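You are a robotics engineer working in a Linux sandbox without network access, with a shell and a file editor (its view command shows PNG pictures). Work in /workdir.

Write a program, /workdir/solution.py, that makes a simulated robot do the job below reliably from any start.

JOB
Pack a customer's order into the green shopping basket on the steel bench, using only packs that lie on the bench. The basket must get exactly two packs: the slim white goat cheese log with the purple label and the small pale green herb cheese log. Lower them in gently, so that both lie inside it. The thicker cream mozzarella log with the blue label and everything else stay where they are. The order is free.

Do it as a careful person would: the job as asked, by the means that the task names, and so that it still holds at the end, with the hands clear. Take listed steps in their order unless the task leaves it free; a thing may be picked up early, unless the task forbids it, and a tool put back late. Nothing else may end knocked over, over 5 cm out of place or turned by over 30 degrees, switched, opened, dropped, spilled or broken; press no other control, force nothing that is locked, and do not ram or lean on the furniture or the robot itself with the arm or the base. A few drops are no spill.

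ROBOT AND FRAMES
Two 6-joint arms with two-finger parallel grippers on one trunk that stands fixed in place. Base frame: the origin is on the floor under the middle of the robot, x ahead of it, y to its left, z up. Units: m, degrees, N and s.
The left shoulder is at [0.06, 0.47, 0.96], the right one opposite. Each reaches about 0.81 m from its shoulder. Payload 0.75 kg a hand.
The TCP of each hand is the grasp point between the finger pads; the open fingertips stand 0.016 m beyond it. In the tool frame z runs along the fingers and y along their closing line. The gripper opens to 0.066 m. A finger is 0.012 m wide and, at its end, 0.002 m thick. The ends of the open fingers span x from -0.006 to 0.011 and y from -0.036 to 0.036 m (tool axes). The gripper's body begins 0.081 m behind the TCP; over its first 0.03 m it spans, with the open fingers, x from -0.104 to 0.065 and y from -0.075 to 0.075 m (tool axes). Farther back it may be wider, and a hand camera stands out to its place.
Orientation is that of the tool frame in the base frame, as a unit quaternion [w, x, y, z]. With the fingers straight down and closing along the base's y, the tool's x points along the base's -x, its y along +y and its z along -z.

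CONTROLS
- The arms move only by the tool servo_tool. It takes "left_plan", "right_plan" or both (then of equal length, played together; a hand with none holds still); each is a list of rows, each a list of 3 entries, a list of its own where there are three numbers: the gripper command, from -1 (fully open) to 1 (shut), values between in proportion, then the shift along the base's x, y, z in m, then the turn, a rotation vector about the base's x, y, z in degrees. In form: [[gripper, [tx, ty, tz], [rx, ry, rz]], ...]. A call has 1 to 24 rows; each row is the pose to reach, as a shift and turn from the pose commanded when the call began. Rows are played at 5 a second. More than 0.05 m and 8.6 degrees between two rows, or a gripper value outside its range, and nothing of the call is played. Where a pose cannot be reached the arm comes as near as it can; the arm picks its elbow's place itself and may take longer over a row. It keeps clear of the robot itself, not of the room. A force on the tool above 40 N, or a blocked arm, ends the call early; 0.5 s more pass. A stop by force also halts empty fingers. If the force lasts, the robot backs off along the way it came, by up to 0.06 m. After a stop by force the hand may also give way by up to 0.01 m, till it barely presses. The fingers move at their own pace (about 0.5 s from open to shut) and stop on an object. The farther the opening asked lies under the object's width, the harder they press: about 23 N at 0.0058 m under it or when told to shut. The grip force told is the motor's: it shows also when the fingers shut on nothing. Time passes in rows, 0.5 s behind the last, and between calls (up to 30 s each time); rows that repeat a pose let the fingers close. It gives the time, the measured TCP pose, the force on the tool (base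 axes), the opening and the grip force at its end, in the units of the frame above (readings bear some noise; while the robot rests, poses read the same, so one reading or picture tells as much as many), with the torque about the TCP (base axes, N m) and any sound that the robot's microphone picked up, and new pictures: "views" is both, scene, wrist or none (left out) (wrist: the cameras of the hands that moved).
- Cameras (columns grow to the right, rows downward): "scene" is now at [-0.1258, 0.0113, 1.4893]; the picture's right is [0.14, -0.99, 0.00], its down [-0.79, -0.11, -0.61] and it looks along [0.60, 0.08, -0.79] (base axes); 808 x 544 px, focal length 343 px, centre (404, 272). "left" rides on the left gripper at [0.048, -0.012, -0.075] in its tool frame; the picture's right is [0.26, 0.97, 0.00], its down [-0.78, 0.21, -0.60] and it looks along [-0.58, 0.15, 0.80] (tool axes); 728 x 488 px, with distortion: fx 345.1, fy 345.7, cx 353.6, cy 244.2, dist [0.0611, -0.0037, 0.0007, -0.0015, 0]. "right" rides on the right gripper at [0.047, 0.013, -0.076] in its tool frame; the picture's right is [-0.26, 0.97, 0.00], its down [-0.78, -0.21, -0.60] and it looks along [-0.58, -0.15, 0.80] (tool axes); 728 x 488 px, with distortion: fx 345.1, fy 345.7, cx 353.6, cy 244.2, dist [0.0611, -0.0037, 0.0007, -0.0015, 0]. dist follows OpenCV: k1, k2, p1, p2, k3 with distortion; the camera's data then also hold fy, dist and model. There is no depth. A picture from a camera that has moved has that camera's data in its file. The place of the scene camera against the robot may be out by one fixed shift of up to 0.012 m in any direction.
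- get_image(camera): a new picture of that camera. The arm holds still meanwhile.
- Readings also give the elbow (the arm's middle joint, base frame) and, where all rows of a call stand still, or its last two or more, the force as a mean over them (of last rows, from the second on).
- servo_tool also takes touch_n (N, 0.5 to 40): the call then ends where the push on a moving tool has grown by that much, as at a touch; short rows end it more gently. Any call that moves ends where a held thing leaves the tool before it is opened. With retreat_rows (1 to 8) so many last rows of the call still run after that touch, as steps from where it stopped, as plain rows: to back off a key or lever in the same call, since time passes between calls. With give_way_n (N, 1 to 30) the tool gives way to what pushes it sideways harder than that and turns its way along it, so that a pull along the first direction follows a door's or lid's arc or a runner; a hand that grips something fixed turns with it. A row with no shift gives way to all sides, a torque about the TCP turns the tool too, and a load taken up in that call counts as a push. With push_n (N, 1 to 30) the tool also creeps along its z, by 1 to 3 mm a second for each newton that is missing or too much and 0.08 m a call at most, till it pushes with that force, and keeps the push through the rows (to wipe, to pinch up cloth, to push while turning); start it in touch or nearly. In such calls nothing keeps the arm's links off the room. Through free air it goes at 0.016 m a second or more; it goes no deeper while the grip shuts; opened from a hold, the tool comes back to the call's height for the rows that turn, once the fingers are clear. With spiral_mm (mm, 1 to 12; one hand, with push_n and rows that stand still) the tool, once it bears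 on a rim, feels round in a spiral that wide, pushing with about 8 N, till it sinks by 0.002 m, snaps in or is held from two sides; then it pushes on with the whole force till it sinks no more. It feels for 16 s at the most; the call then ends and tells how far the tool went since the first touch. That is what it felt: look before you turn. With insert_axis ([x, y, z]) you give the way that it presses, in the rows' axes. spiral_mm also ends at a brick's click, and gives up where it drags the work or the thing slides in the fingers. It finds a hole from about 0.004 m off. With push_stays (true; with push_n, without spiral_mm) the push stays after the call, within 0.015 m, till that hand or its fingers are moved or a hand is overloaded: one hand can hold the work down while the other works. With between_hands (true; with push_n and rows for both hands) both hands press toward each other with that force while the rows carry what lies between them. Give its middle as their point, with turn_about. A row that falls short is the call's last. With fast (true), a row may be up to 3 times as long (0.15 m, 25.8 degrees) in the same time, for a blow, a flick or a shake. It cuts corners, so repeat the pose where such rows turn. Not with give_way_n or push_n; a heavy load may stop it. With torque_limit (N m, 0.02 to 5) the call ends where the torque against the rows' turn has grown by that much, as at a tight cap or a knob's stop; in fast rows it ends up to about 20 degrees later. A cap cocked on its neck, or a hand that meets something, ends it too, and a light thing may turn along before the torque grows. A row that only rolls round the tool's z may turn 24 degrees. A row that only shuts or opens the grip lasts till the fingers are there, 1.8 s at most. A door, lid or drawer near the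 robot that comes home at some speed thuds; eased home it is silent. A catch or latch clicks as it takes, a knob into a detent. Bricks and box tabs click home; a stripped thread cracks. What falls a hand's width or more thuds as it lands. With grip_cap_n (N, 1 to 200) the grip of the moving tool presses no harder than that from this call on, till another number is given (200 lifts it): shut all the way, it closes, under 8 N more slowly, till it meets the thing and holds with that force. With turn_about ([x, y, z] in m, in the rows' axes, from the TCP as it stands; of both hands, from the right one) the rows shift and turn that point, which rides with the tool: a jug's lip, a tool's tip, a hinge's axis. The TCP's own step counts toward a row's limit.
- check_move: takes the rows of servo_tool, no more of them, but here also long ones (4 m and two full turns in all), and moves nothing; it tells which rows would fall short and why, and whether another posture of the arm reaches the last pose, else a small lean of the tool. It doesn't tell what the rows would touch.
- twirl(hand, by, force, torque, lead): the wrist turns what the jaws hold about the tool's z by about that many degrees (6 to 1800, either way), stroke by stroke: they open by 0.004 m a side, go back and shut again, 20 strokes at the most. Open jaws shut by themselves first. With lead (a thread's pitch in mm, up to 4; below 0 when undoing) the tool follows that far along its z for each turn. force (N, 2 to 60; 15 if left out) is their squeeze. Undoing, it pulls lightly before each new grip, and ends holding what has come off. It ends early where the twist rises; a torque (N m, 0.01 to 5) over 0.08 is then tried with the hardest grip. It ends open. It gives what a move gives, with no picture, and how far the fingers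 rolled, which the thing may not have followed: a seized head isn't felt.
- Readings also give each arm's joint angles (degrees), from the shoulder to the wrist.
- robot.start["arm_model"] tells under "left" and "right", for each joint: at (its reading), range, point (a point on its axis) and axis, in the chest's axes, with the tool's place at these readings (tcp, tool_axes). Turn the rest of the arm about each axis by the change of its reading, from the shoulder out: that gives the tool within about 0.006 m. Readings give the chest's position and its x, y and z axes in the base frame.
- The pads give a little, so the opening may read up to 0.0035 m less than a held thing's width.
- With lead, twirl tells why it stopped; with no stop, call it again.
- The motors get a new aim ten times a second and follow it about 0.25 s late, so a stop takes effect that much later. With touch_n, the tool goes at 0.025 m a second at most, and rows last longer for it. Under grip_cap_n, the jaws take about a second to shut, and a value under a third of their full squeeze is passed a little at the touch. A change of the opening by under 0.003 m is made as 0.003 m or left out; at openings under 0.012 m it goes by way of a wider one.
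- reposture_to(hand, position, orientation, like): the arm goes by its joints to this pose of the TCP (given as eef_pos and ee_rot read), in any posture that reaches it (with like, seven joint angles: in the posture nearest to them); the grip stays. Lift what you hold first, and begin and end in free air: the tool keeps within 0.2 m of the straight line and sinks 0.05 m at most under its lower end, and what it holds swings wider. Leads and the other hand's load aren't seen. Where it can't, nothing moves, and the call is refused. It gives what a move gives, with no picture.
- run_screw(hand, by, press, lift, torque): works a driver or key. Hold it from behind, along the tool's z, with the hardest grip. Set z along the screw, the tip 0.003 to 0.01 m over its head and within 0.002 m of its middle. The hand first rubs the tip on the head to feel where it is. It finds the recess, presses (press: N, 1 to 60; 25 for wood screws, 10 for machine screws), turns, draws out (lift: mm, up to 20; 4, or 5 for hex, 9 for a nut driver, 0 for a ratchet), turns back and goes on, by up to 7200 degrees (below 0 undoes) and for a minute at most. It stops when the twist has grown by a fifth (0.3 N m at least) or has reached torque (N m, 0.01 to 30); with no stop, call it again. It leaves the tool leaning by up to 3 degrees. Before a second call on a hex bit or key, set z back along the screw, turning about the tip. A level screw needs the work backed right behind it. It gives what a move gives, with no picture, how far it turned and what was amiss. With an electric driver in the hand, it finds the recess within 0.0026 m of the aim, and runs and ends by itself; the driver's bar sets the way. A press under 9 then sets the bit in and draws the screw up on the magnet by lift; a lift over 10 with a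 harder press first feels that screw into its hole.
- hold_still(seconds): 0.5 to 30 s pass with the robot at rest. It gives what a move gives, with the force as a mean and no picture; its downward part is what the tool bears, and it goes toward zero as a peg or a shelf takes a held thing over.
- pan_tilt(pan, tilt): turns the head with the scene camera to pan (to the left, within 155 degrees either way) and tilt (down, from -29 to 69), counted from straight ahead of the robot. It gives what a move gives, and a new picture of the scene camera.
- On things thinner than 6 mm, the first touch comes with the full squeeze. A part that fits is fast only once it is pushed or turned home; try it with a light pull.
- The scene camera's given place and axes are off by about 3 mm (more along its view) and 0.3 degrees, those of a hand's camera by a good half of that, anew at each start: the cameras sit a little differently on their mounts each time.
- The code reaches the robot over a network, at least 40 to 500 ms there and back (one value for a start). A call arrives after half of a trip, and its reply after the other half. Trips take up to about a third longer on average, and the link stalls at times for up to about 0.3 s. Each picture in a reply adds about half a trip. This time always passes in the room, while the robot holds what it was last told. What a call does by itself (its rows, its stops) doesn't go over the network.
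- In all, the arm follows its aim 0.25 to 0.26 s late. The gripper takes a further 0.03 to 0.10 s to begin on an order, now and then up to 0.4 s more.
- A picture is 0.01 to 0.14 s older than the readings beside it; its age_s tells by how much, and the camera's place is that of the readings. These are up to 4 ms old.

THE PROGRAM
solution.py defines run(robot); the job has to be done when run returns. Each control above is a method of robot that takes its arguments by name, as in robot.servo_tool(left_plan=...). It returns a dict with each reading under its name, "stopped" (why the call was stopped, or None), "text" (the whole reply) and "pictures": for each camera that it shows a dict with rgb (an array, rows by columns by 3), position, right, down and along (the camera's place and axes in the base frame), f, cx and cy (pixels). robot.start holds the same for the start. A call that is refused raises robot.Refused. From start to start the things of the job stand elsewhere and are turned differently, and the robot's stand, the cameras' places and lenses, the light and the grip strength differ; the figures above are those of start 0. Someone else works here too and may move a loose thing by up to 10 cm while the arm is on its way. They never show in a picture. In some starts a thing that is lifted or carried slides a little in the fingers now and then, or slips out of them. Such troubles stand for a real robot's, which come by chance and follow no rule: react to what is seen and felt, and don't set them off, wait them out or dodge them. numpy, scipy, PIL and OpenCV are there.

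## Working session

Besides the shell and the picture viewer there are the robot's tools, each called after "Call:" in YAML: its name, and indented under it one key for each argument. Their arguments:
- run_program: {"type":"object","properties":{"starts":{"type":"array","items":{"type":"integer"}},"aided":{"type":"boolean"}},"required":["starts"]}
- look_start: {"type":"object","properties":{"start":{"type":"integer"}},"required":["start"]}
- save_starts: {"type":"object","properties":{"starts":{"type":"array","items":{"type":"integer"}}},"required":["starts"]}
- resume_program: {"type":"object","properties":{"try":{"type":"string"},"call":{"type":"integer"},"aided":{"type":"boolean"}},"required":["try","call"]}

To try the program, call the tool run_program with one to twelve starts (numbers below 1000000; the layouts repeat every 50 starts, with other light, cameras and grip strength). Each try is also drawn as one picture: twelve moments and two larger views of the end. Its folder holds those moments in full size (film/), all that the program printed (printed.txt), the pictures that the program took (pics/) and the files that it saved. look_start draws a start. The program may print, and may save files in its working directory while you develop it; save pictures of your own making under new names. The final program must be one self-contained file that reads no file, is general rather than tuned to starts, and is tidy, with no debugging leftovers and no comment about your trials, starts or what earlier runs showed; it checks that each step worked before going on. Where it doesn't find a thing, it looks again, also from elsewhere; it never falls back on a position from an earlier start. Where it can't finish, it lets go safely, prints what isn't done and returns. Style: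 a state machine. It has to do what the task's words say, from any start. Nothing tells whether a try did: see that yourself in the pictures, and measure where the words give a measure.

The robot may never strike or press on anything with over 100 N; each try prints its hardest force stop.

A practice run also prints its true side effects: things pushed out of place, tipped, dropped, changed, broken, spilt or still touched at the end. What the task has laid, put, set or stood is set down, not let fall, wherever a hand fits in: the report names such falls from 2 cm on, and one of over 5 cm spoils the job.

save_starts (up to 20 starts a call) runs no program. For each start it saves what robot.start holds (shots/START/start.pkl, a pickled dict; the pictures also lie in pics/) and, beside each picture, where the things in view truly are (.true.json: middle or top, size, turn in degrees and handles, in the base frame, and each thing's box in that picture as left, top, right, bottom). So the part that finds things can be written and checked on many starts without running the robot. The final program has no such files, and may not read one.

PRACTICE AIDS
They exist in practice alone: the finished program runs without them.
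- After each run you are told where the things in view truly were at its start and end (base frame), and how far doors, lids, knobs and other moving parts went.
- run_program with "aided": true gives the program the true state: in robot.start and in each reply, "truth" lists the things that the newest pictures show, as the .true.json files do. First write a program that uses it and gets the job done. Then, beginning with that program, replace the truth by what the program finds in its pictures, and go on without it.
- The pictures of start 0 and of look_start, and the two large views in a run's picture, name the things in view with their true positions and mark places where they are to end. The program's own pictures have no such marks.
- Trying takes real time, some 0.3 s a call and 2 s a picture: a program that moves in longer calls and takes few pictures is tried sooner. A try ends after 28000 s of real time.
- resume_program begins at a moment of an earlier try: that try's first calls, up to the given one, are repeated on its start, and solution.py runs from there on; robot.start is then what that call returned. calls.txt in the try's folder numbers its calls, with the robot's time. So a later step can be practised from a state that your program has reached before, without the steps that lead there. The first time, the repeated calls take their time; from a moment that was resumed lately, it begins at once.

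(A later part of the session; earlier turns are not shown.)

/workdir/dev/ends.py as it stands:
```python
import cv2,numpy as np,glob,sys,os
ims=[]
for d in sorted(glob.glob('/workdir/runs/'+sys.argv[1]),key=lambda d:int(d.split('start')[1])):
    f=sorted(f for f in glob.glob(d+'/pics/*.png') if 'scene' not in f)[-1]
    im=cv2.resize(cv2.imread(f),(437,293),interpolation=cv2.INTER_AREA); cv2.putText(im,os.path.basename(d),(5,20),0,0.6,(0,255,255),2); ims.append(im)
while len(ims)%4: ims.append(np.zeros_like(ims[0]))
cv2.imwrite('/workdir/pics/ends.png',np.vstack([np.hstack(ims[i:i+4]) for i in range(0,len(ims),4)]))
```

Call:
run_program:
  starts: [2000,2055,2110,2165,2220,2275,2330,2385,2440,2495]
  aided: false

```text
start 2000: the program ran to its end; ended at 261 s after 138 calls; force stops 0; side effects: none; picture: runs/036_start2000/film.png
truly, at the start (base frame, m): goat log pack middle [0.38, 0.35, 0.821], turned -73.0 degrees; shopping basket middle [0.528, -0.031, 0.915], turned -179.0 degrees; herb log pack middle [0.436, -0.387, 0.821], turned -34.0 degrees; mozzarella log pack middle [0.49, -0.49, 0.825], turned 0.0 degrees
truly, at the end (base frame, m): goat log pack middle [0.455, -0.053, 0.825], turned -94.0 degrees; shopping basket middle [0.528, -0.031, 0.915], turned -180.0 degrees; herb log pack middle [0.523, -0.061, 0.825], turned 89.0 degrees; mozzarella log pack middle [0.49, -0.49, 0.825], turned 0.0 degrees
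truly, parts that move: shopping basket right handle turns from 90 (shut) to -12 (open) degrees: 90 at the start, 90 to 90 on the way, 90 at the end; shopping basket left handle turns from 90 (shut) to -12 (open) degrees: 90 at the start, 90 to 90 on the way, 90 at the end; deli scale tare button slides from 0 (shut) to 2 (open) mm: -0 at the start, -0 to -0 on the way, -0 at the end

start 2055: the program ran to its end; ended at 352 s after 190 calls; force stops 0; side effects: none; picture: runs/036_start2055/film.png
truly, at the start (base frame, m): goat log pack middle [0.415, 0.471, 0.821], turned 10.0 degrees; shopping basket middle [0.451, 0.021, 0.915], turned 2.0 degrees; herb log pack middle [0.383, -0.269, 0.821], turned -11.0 degrees; mozzarella log pack middle [0.39, -0.44, 0.825], turned 0.0 degrees; tub lid middle [0.58, -0.51, 0.86], turned -80.0 degrees; tub lid middle [0.57, -0.38, 0.851], turned -90.0 degrees; grated parmesan tub middle [0.58, -0.51, 0.831], turned -80.0 degrees; herb feta tub middle [0.57, -0.38, 0.826], turned -90.0 degrees; tub lid middle [0.57, -0.65, 0.858], turned -90.0 degrees; fresh cut baby swiss wedge middle [0.578, 0.441, 0.818], turned -80.0 degrees; tub lid middle [0.575, -0.25, 0.885], turned -90.0 degrees
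truly, at the end (base frame, m): goat log pack middle [0.344, 0.021, 0.825], turned -87.0 degrees; shopping basket middle [0.451, 0.021, 0.915], turned 2.0 degrees; herb log pack middle [0.425, -0.002, 0.825], turned 79.0 degrees; mozzarella log pack middle [0.39, -0.44, 0.825], turned 0.0 degrees
truly, parts that move: shopping basket left handle turns from 90 (shut) to -12 (open) degrees: 90 at the start, 90 to 90 on the way, 90 at the end; deli scale tare button slides from 0 (shut) to 2 (open) mm: -0 at the start, -0 to -0 on the way, -0 at the end; shopping basket right handle turns from 90 (shut) to -12 (open) degrees: 90 at the start, 90 to 90 on the way, 90 at the end; sealer switch turns from -22 (shut) to 22 (open) degrees: -22 at the start, -22 to -22 on the way, -22 at the end; printer switch turns from -22 (shut) to 22 (open) degrees: -22 at the start, -22 to -22 on the way, -22 at the end
Setback: the herb cheese log isn't under the hand.
Setback: a move stopped in row 6 (right hand): the held thing left the tool; the commanded pose is now the measured one.
Setback: a move stopped in row 6 (right hand): the held thing left the tool; the commanded pose is now the measured one.

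start 2110: the program ran to its end; ended at 360 s after 193 calls; force stops 0; side effects: none; picture: runs/036_start2110/film.png
truly, at the start (base frame, m): goat log pack middle [0.5, 0.329, 0.821], turned -88.0 degrees; shopping basket middle [0.47, -0.02, 0.915], turned -90.0 degrees; herb log pack middle [0.379, -0.357, 0.821], turned -82.0 degrees; mozzarella log pack middle [0.44, -0.49, 0.825], turned 0.0 degrees; shopping basket right handle middle [0.471, -0.182, 1.034], turned to 90.0 degrees (shut 90.0, open -12.0); shopping basket left handle middle [0.471, 0.142, 1.034], turned to 90.0 degrees (shut 90.0, open -12.0); tub lid middle [0.62, -0.43, 0.851], turned -90.0 degrees; tub lid middle [0.63, -0.56, 0.86], turned -80.0 degrees
truly, at the end (base frame, m): goat log pack middle [0.452, 0.061, 0.825], turned -43.0 degrees; shopping basket middle [0.47, -0.02, 0.915], turned -90.0 degrees; herb log pack middle [0.462, -0.09, 0.825], turned 136.0 degrees; mozzarella log pack middle [0.44, -0.49, 0.825], turned 0.0 degrees
truly, parts that move: shopping basket right handle turns from 90 (shut) to -12 (open) degrees: 90 at the start, 90 to 90 on the way, 90 at the end; shopping basket left handle turns from 90 (shut) to -12 (open) degrees: 90 at the start, 90 to 90 on the way, 90 at the end; sealer switch turns from -22 (shut) to 22 (open) degrees: -22 at the start, -22 to -22 on the way, -22 at the end; deli scale tare button slides from 0 (shut) to 2 (open) mm: -0 at the start, -0 to -0 on the way, -0 at the end; printer switch turns from -22 (shut) to 22 (open) degrees: -22 at the start, -22 to -22 on the way, -22 at the end; print button slides from 0 (shut) to 3 (open) mm: -0 at the start, -0 to -0 on the way, -0 at the end
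Setback: the herb cheese log has slipped.
Setback: a move stopped in row 1 (right hand): the held thing left the tool; the commanded pose is now the measured one.
Setback: the herb cheese log isn't under the hand.
Setback: a move stopped in row 6 (left hand): the held thing left the tool; the commanded pose is now the measured one.

start 2165: the program ran to its end; ended at 280 s after 151 calls; force stops 0; side effects: none; picture: runs/036_start2165/film.png
truly, at the start (base frame, m): goat log pack middle [0.4, 0.349, 0.821], turned 57.0 degrees; shopping basket middle [0.441, -0.041, 0.915], turned 3.0 degrees; herb log pack middle [0.439, -0.31, 0.821], turned 31.0 degrees; mozzarella log pack middle [0.39, -0.49, 0.825], turned 0.0 degrees; tub lid middle [0.57, -0.43, 0.851], turned -90.0 degrees; tub lid middle [0.58, -0.56, 0.86], turned -80.0 degrees; tub lid middle [0.575, -0.3, 0.885], turned -90.0 degrees; herb feta tub middle [0.57, -0.43, 0.826], turned -90.0 degrees; grated parmesan tub middle [0.58, -0.56, 0.831], turned -80.0 degrees; spare price tag middle [0.56, 0.52, 0.801], turned -90.0 degrees; shopping basket left handle middle [0.279, -0.047, 1.034], turned to 90.0 degrees (shut 90.0, open -12.0)
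truly, at the end (base frame, m): goat log pack middle [0.508, -0.051, 0.825], turned -180.0 degrees; shopping basket middle [0.441, -0.041, 0.915], turned 3.0 degrees; herb log pack middle [0.38, -0.063, 0.825], turned -94.0 degrees; mozzarella log pack middle [0.39, -0.49, 0.825], turned 0.0 degrees
truly, parts that move: shopping basket left handle turns from 90 (shut) to -12 (open) degrees: 90 at the start, 90 to 90 on the way, 90 at the end; deli scale tare button slides from 0 (shut) to 2 (open) mm: -0 at the start, -0 to -0 on the way, -0 at the end; shopping basket right handle turns from 90 (shut) to -12 (open) degrees: 90 at the start, 90 to 90 on the way, 90 at the end; sealer switch turns from -22 (shut) to 22 (open) degrees: -22 at the start, -22 to -22 on the way, -22 at the end; printer switch turns from -22 (shut) to 22 (open) degrees: -22 at the start, -22 to -22 on the way, -22 at the end; printer lid turns from 0 (shut) to 80 (open) degrees: -0 at the start, -0 to -0 on the way, -0 at the end
Setback: the herb cheese log isn't under the hand.

start 2220: the program ran to its end; ended at 197 s after 117 calls; force stops 0; side effects: none; picture: runs/036_start2220/film.png
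truly, at the start (base frame, m): goat log pack middle [0.368, 0.365, 0.821], turned 130.0 degrees; shopping basket middle [0.42, -0.07, 0.915], turned -90.0 degrees; herb log pack middle [0.343, -0.426, 0.821], turned 86.0 degrees; shopping basket right handle middle [0.421, -0.232, 1.034], turned to 90.0 degrees (shut 90.0, open -12.0); shopping basket left handle middle [0.421, 0.092, 1.034], turned to 90.0 degrees (shut 90.0, open -12.0); spare price tag middle [0.56, 0.47, 0.801], turned -90.0 degrees
truly, at the end (base frame, m): goat log pack middle [0.431, 0.023, 0.825], turned 176.0 degrees; shopping basket middle [0.42, -0.07, 0.915], turned -90.0 degrees; herb log pack middle [0.413, -0.128, 0.825], turned 93.0 degrees; mozzarella log pack middle [0.39, -0.54, 0.825], turned 0.0 degrees; shopping basket right handle middle [0.421, -0.232, 1.034], turned to 90.0 degrees (shut 90.0, open -12.0)
truly, parts that move: shopping basket right handle turns from 90 (shut) to -12 (open) degrees: 90 at the start, 90 to 90 on the way, 90 at the end; shopping basket left handle turns from 90 (shut) to -12 (open) degrees: 90 at the start, 90 to 90 on the way, 90 at the end; deli scale tare button slides from 0 (shut) to 2 (open) mm: -0 at the start, -0 to -0 on the way, -0 at the end; sealer switch turns from -22 (shut) to 22 (open) degrees: -22 at the start, -22 to -22 on the way, -22 at the end; print button slides from 0 (shut) to 3 (open) mm: -0 at the start, -0 to -0 on the way, -0 at the end; printer switch turns from -22 (shut) to 22 (open) degrees: -22 at the start, -22 to -22 on the way, -22 at the end

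start 2275: the program ran to its end; ended at 225 s after 117 calls; force stops 0; side effects: none; picture: runs/036_start2275/film.png
truly, at the start (base frame, m): goat log pack middle [0.344, 0.327, 0.821], turned -51.0 degrees; shopping basket middle [0.42, -0.02, 0.915], turned -90.0 degrees; herb log pack middle [0.348, -0.345, 0.821], turned 122.0 degrees; shopping basket right handle middle [0.421, -0.182, 1.034], turned to 90.0 degrees (shut 90.0, open -12.0); mozzarella log pack middle [0.39, -0.49, 0.825], turned 0.0 degrees; shopping basket left handle middle [0.421, 0.142, 1.034], turned to 90.0 degrees (shut 90.0, open -12.0); tub lid middle [0.57, -0.43, 0.851], turned -90.0 degrees; tub lid middle [0.58, -0.56, 0.86], turned -80.0 degrees; tub lid middle [0.575, -0.3, 0.885], turned -90.0 degrees; herb feta tub middle [0.57, -0.43, 0.826], turned -90.0 degrees; grated parmesan tub middle [0.58, -0.56, 0.831], turned -80.0 degrees; spare price tag middle [0.56, 0.52, 0.801], turned -90.0 degrees
truly, at the end (base frame, m): goat log pack middle [0.418, 0.047, 0.825], turned -126.0 degrees; shopping basket middle [0.42, -0.02, 0.915], turned -90.0 degrees; herb log pack middle [0.41, -0.094, 0.825], turned -138.0 degrees; mozzarella log pack middle [0.39, -0.49, 0.825], turned 0.0 degrees; shopping basket right handle middle [0.421, -0.182, 1.034], turned to 90.0 degrees (shut 90.0, open -12.0)
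truly, parts that move: shopping basket right handle turns from 90 (shut) to -12 (open) degrees: 90 at the start, 90 to 90 on the way, 90 at the end; shopping basket left handle turns from 90 (shut) to -12 (open) degrees: 90 at the start, 90 to 90 on the way, 90 at the end; deli scale tare button slides from 0 (shut) to 2 (open) mm: -0 at the start, -0 to -0 on the way, -0 at the end; sealer switch turns from -22 (shut) to 22 (open) degrees: -22 at the start, -22 to -22 on the way, -22 at the end; print button slides from 0 (shut) to 3 (open) mm: -0 at the start, -0 to -0 on the way, -0 at the end; printer switch turns from -22 (shut) to 22 (open) degrees: -22 at the start, -22 to -22 on the way, -22 at the end

start 2330: the program ran to its end; ended at 238 s after 117 calls; force stops 0; side effects: none; picture: runs/036_start2330/film.png
truly, at the start (base frame, m): goat log pack middle [0.457, 0.303, 0.821], turned -106.0 degrees; shopping basket middle [0.47, -0.02, 0.915], turned -90.0 degrees; herb log pack middle [0.441, -0.366, 0.821], turned -61.0 degrees; shopping basket right handle middle [0.471, -0.182, 1.034], turned to 90.0 degrees (shut 90.0, open -12.0); mozzarella log pack middle [0.44, -0.49, 0.825], turned 0.0 degrees; shopping basket left handle middle [0.471, 0.142, 1.034], turned to 90.0 degrees (shut 90.0, open -12.0); tub lid middle [0.62, -0.43, 0.851], turned -90.0 degrees
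truly, at the end (base frame, m): goat log pack middle [0.449, 0.066, 0.825], turned 133.0 degrees; shopping basket middle [0.47, -0.02, 0.915], turned -90.0 degrees; herb log pack middle [0.468, -0.09, 0.825], turned 52.0 degrees; mozzarella log pack middle [0.44, -0.49, 0.825], turned 0.0 degrees
truly, parts that move: shopping basket right handle turns from 90 (shut) to -12 (open) degrees: 90 at the start, 90 to 90 on the way, 90 at the end; shopping basket left handle turns from 90 (shut) to -12 (open) degrees: 90 at the start, 90 to 90 on the way, 90 at the end; sealer switch turns from -22 (shut) to 22 (open) degrees: -22 at the start, -22 to -22 on the way, -22 at the end; deli scale tare button slides from 0 (shut) to 2 (open) mm: -0 at the start, -0 to -0 on the way, -0 at the end; print button slides from 0 (shut) to 3 (open) mm: -0 at the start, -0 to -0 on the way, -0 at the end; printer switch turns from -22 (shut) to 22 (open) degrees: -22 at the start, -22 to -22 on the way, -22 at the end

start 2385: the program ran to its end; ended at 351 s after 190 calls; force stops 0; side effects: none; picture: runs/036_start2385/film.png
truly, at the start (base frame, m): goat log pack middle [0.299, 0.337, 0.821], turned 14.0 degrees; shopping basket middle [0.433, -0.096, 0.915], turned -175.0 degrees; herb log pack middle [0.282, -0.368, 0.821], turned -166.0 degrees; mozzarella log pack middle [0.39, -0.54, 0.825], turned 0.0 degrees; shopping basket right handle middle [0.272, -0.111, 1.034], turned to 90.0 degrees (shut 90.0, open -12.0); tub lid middle [0.575, -0.35, 0.885], turned -90.0 degrees; tub lid middle [0.57, -0.48, 0.851], turned -90.0 degrees; herb feta tub middle [0.57, -0.48, 0.826], turned -90.0 degrees; tub lid middle [0.58, -0.61, 0.86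], turned -80.0 degrees; expired brined feta tub middle [0.575, -0.35, 0.843], turned -90.0 degrees; spare price tag middle [0.56, 0.47, 0.801], turned -90.0 degrees
truly, at the end (base frame, m): goat log pack middle [0.468, -0.097, 0.825], turned 139.0 degrees; shopping basket middle [0.433, -0.096, 0.915], turned -175.0 degrees; herb log pack middle [0.361, -0.111, 0.825], turned -69.0 degrees; mozzarella log pack middle [0.39, -0.54, 0.825], turned 0.0 degrees
truly, parts that move: shopping basket right handle turns from 90 (shut) to -12 (open) degrees: 90 at the start, 90 to 90 on the way, 90 at the end; deli scale tare button slides from 0 (shut) to 2 (open) mm: -0 at the start, -0 to -0 on the way, -0 at the end; shopping basket left handle turns from 90 (shut) to -12 (open) degrees: 90 at the start, 90 to 90 on the way, 90 at the end; sealer switch turns from -22 (shut) to 22 (open) degrees: -22 at the start, -22 to -22 on the way, -22 at the end; printer lid turns from 0 (shut) to 80 (open) degrees: -0 at the start, -0 to -0 on the way, -0 at the end
Setback: a move stopped in row 6 (right hand): the held thing left the tool; the commanded pose is now the measured one.
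Setback: a move stopped in row 6 (left hand): the held thing left the tool; the commanded pose is now the measured one.
Setback: a move stopped in row 1 (left hand): the held thing left the tool; the commanded pose is now the measured one.

start 2440: the program ran to its end; ended at 268 s after 131 calls; force stops 0; side effects: none; picture: runs/036_start2440/film.png
truly, at the start (base frame, m): goat log pack middle [0.378, 0.424, 0.821], turned 142.0 degrees; shopping basket middle [0.42, -0.02, 0.915], turned -90.0 degrees; herb log pack middle [0.414, -0.358, 0.821], turned -13.0 degrees; shopping basket right handle middle [0.421, -0.182, 1.034], turned to 90.0 degrees (shut 90.0, open -12.0); mozzarella log pack middle [0.39, -0.49, 0.825], turned 0.0 degrees; shopping basket left handle middle [0.421, 0.142, 1.034], turned to 90.0 degrees (shut 90.0, open -12.0); tub lid middle [0.57, -0.43, 0.851], turned -90.0 degrees; tub lid middle [0.58, -0.56, 0.86], turned -80.0 degrees; tub lid middle [0.575, -0.3, 0.885], turned -90.0 degrees; herb feta tub middle [0.57, -0.43, 0.826], turned -90.0 degrees; grated parmesan tub middle [0.58, -0.56, 0.831], turned -80.0 degrees; spare price tag middle [0.56, 0.52, 0.801], turned -90.0 degrees; fresh cut baby swiss wedge middle [0.578, 0.391, 0.818], turned -80.0 degrees
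truly, at the end (base frame, m): goat log pack middle [0.413, 0.046, 0.825], turned 93.0 degrees; shopping basket middle [0.42, -0.02, 0.915], turned -90.0 degrees; herb log pack middle [0.408, -0.096, 0.825], turned -1.0 degrees; mozzarella log pack middle [0.39, -0.49, 0.825], turned 0.0 degrees; shopping basket right handle middle [0.421, -0.182, 1.034], turned to 90.0 degrees (shut 90.0, open -12.0)
truly, parts that move: shopping basket right handle turns from 90 (shut) to -12 (open) degrees: 90 at the start, 90 to 90 on the way, 90 at the end; shopping basket left handle turns from 90 (shut) to -12 (open) degrees: 90 at the start, 90 to 90 on the way, 90 at the end; deli scale tare button slides from 0 (shut) to 2 (open) mm: -0 at the start, -0 to -0 on the way, -0 at the end; sealer switch turns from -22 (shut) to 22 (open) degrees: -22 at the start, -22 to -22 on the way, -22 at the end; print button slides from 0 (shut) to 3 (open) mm: -0 at the start, -0 to -0 on the way, -0 at the end; printer switch turns from -22 (shut) to 22 (open) degrees: -22 at the start, -22 to -22 on the way, -22 at the end
Setback: the goat cheese log isn't under the hand.

start 2495: the program ran to its end; ended at 223 s after 123 calls; force stops 0; side effects: none; picture: runs/036_start2495/film.png
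truly, at the start (base frame, m): goat log pack middle [0.272, 0.312, 0.821], turned -67.0 degrees; shopping basket middle [0.42, -0.02, 0.915], turned -90.0 degrees; herb log pack middle [0.296, -0.326, 0.821], turned -42.0 degrees; shopping basket right handle middle [0.421, -0.182, 1.034], turned to 90.0 degrees (shut 90.0, open -12.0); mozzarella log pack middle [0.39, -0.49, 0.825], turned 0.0 degrees; shopping basket left handle middle [0.421, 0.142, 1.034], turned to 90.0 degrees (shut 90.0, open -12.0); tub lid middle [0.57, -0.43, 0.851], turned -90.0 degrees; tub lid middle [0.58, -0.56, 0.86], turned -80.0 degrees; tub lid middle [0.575, -0.3, 0.885], turned -90.0 degrees; herb feta tub middle [0.57, -0.43, 0.826], turned -90.0 degrees; grated parmesan tub middle [0.58, -0.56, 0.831], turned -80.0 degrees; spare price tag middle [0.56, 0.52, 0.801], turned -90.0 degrees; fresh cut baby swiss wedge middle [0.578, 0.391, 0.818], turned -80.0 degrees
truly, at the end (base frame, m): goat log pack middle [0.414, 0.035, 0.825], turned -93.0 degrees; shopping basket middle [0.42, -0.02, 0.915], turned -90.0 degrees; herb log pack middle [0.404, -0.097, 0.825], turned 1.0 degrees; mozzarella log pack middle [0.39, -0.49, 0.825], turned 0.0 degrees; shopping basket right handle middle [0.421, -0.182, 1.034], turned to 90.0 degrees (shut 90.0, open -12.0)
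truly, parts that move: shopping basket right handle turns from 90 (shut) to -12 (open) degrees: 90 at the start, 90 to 90 on the way, 90 at the end; shopping basket left handle turns from 90 (shut) to -12 (open) degrees: 90 at the start, 90 to 90 on the way, 90 at the end; deli scale tare button slides from 0 (shut) to 2 (open) mm: -0 at the start, -0 to -0 on the way, -0 at the end; sealer switch turns from -22 (shut) to 22 (open) degrees: -22 at the start, -22 to -22 on the way, -22 at the end; print button slides from 0 (shut) to 3 (open) mm: -0 at the start, -0 to -0 on the way, -0 at the end; printer switch turns from -22 (shut) to 22 (open) degrees: -22 at the start, -22 to -22 on the way, -22 at the end
```

```bash
cd /workdir && python3 dev/ends.py '036_*' && python3 - <<'E'
import cv2,numpy as np,glob,os
fs=sorted(glob.glob('/workdir/runs/036_start2385/pics/*.png')); fs=[f for f in fs if 'scene' not in f and int(os.path.basename(f)[:3])>120][:24]
ims=[cv2.putText(cv2.resize(cv2.imread(f),(273,183),interpolation=cv2.INTER_AREA),os.path.basename(f)[:-4],(5,16),0,0.5,(0,255,255),2) for f in fs]
while len(ims)%6: ims.append(np.zeros_like(ims[0]))
cv2.imwrite('/workdir/pics/g1.png',np.vstack([np.hstack(ims[i:i+6]) for i in range(0,len(ims),6)]))
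E
```

```text
(no output)
```

View /workdir/pics/ends.png

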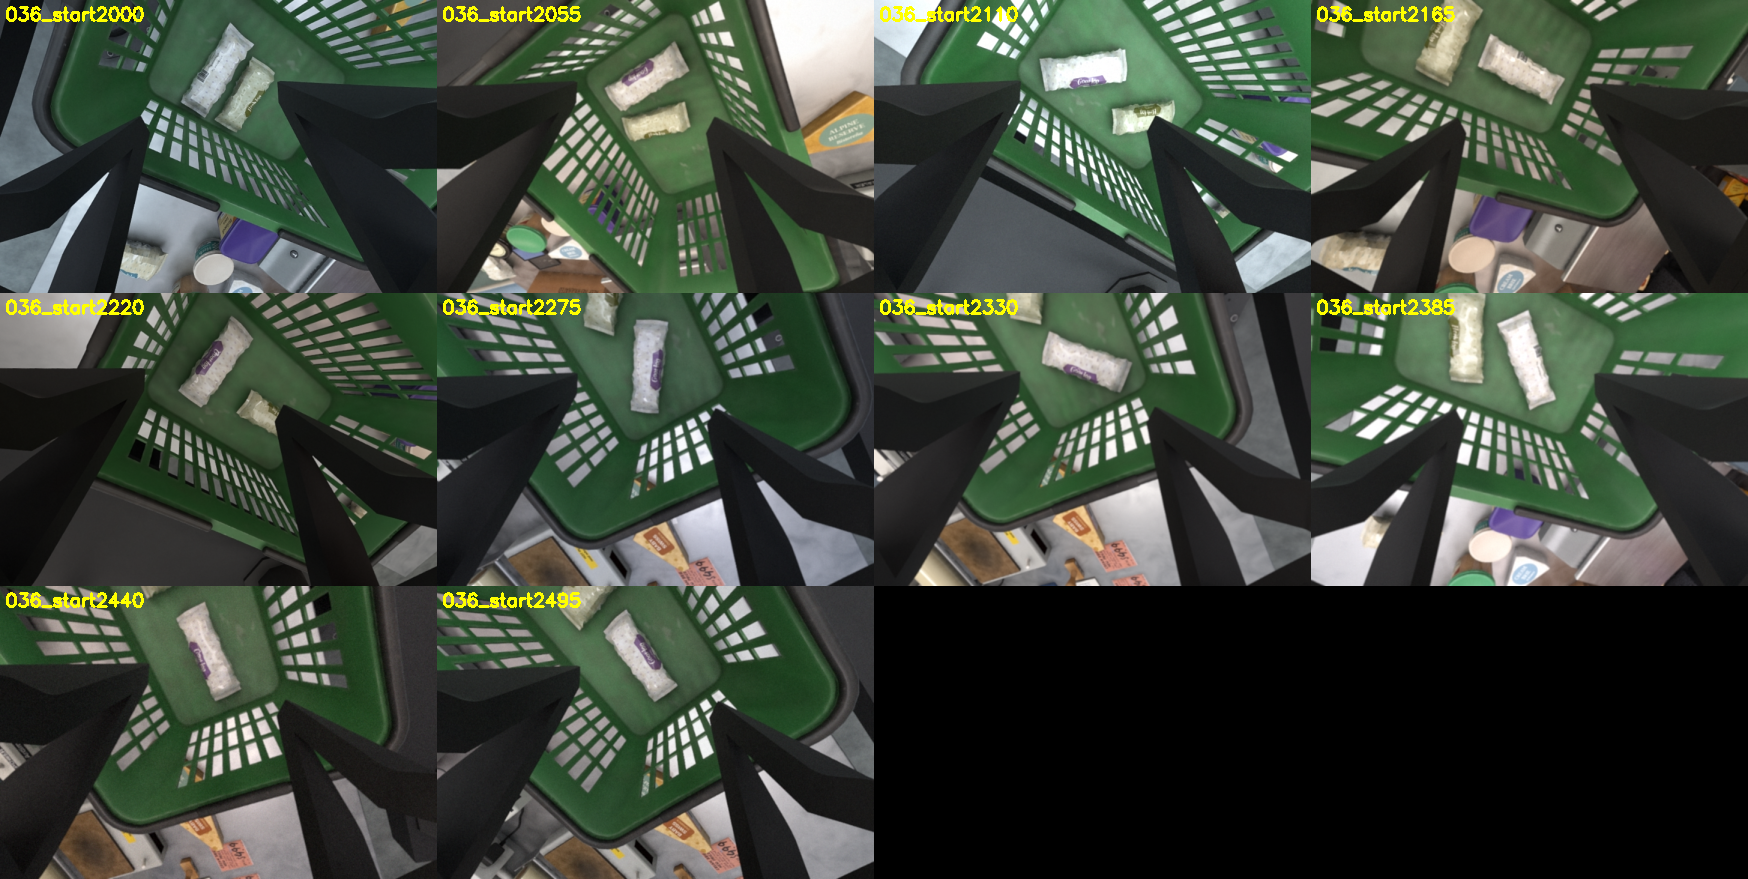

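View /workdir/pics/g1.png

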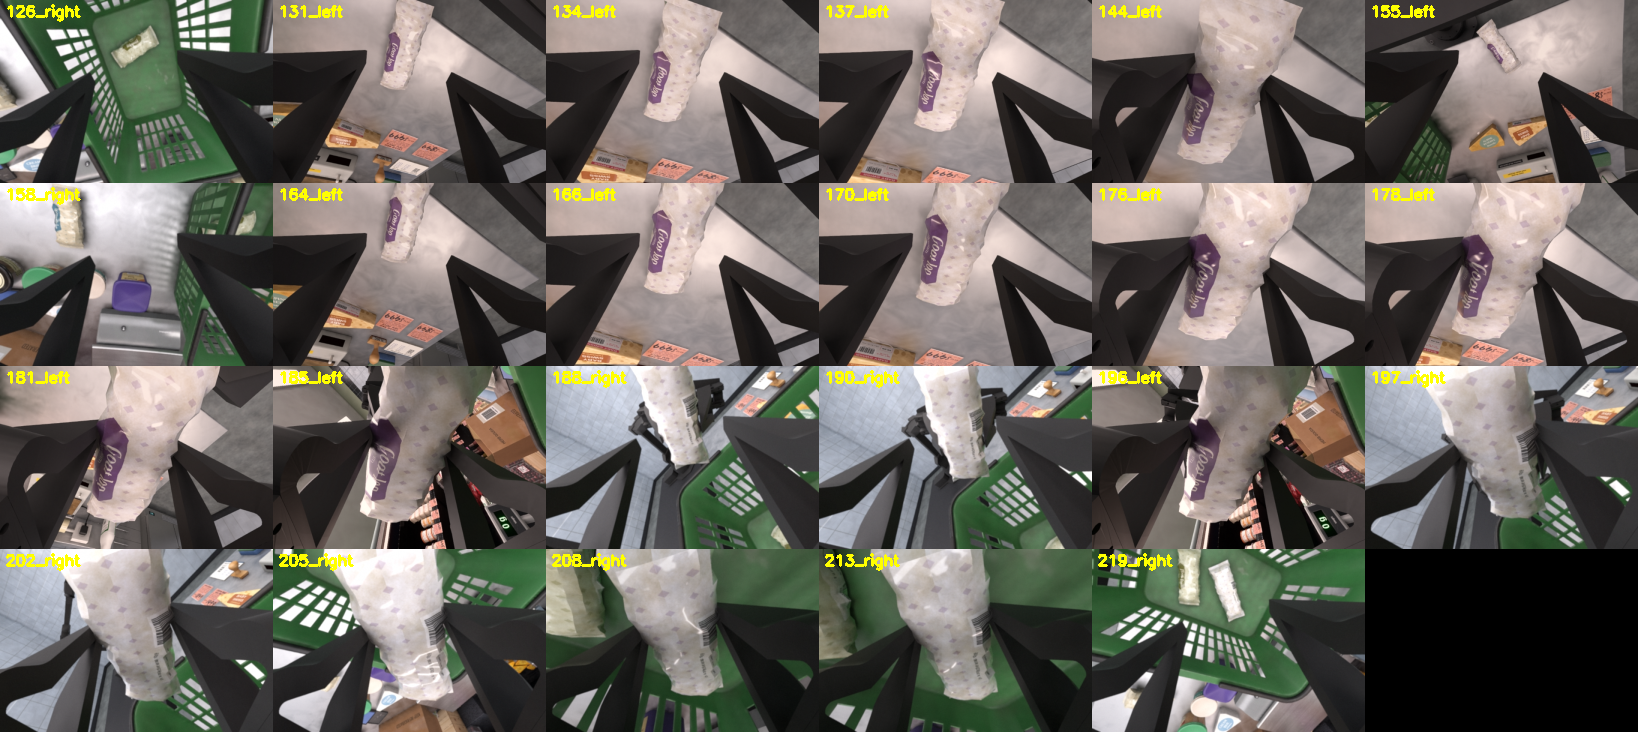

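```bash
cd /workdir && cmp solution.py old/solution_final2.py && echo same && wc -l solution.py && python -m py_compile solution.py && echo compiles && grep -nE "open\(|imwrite|imread|pickle|np\.load|np\.save|truth" solution.py; ls
```

```text
same
1475 solution.py
compiles
1138:        self.open()
1155:    def open(self):
__pycache__
build.sh
dev
old
pics
runs
shots
solution.py
src
start0
summ.py
```

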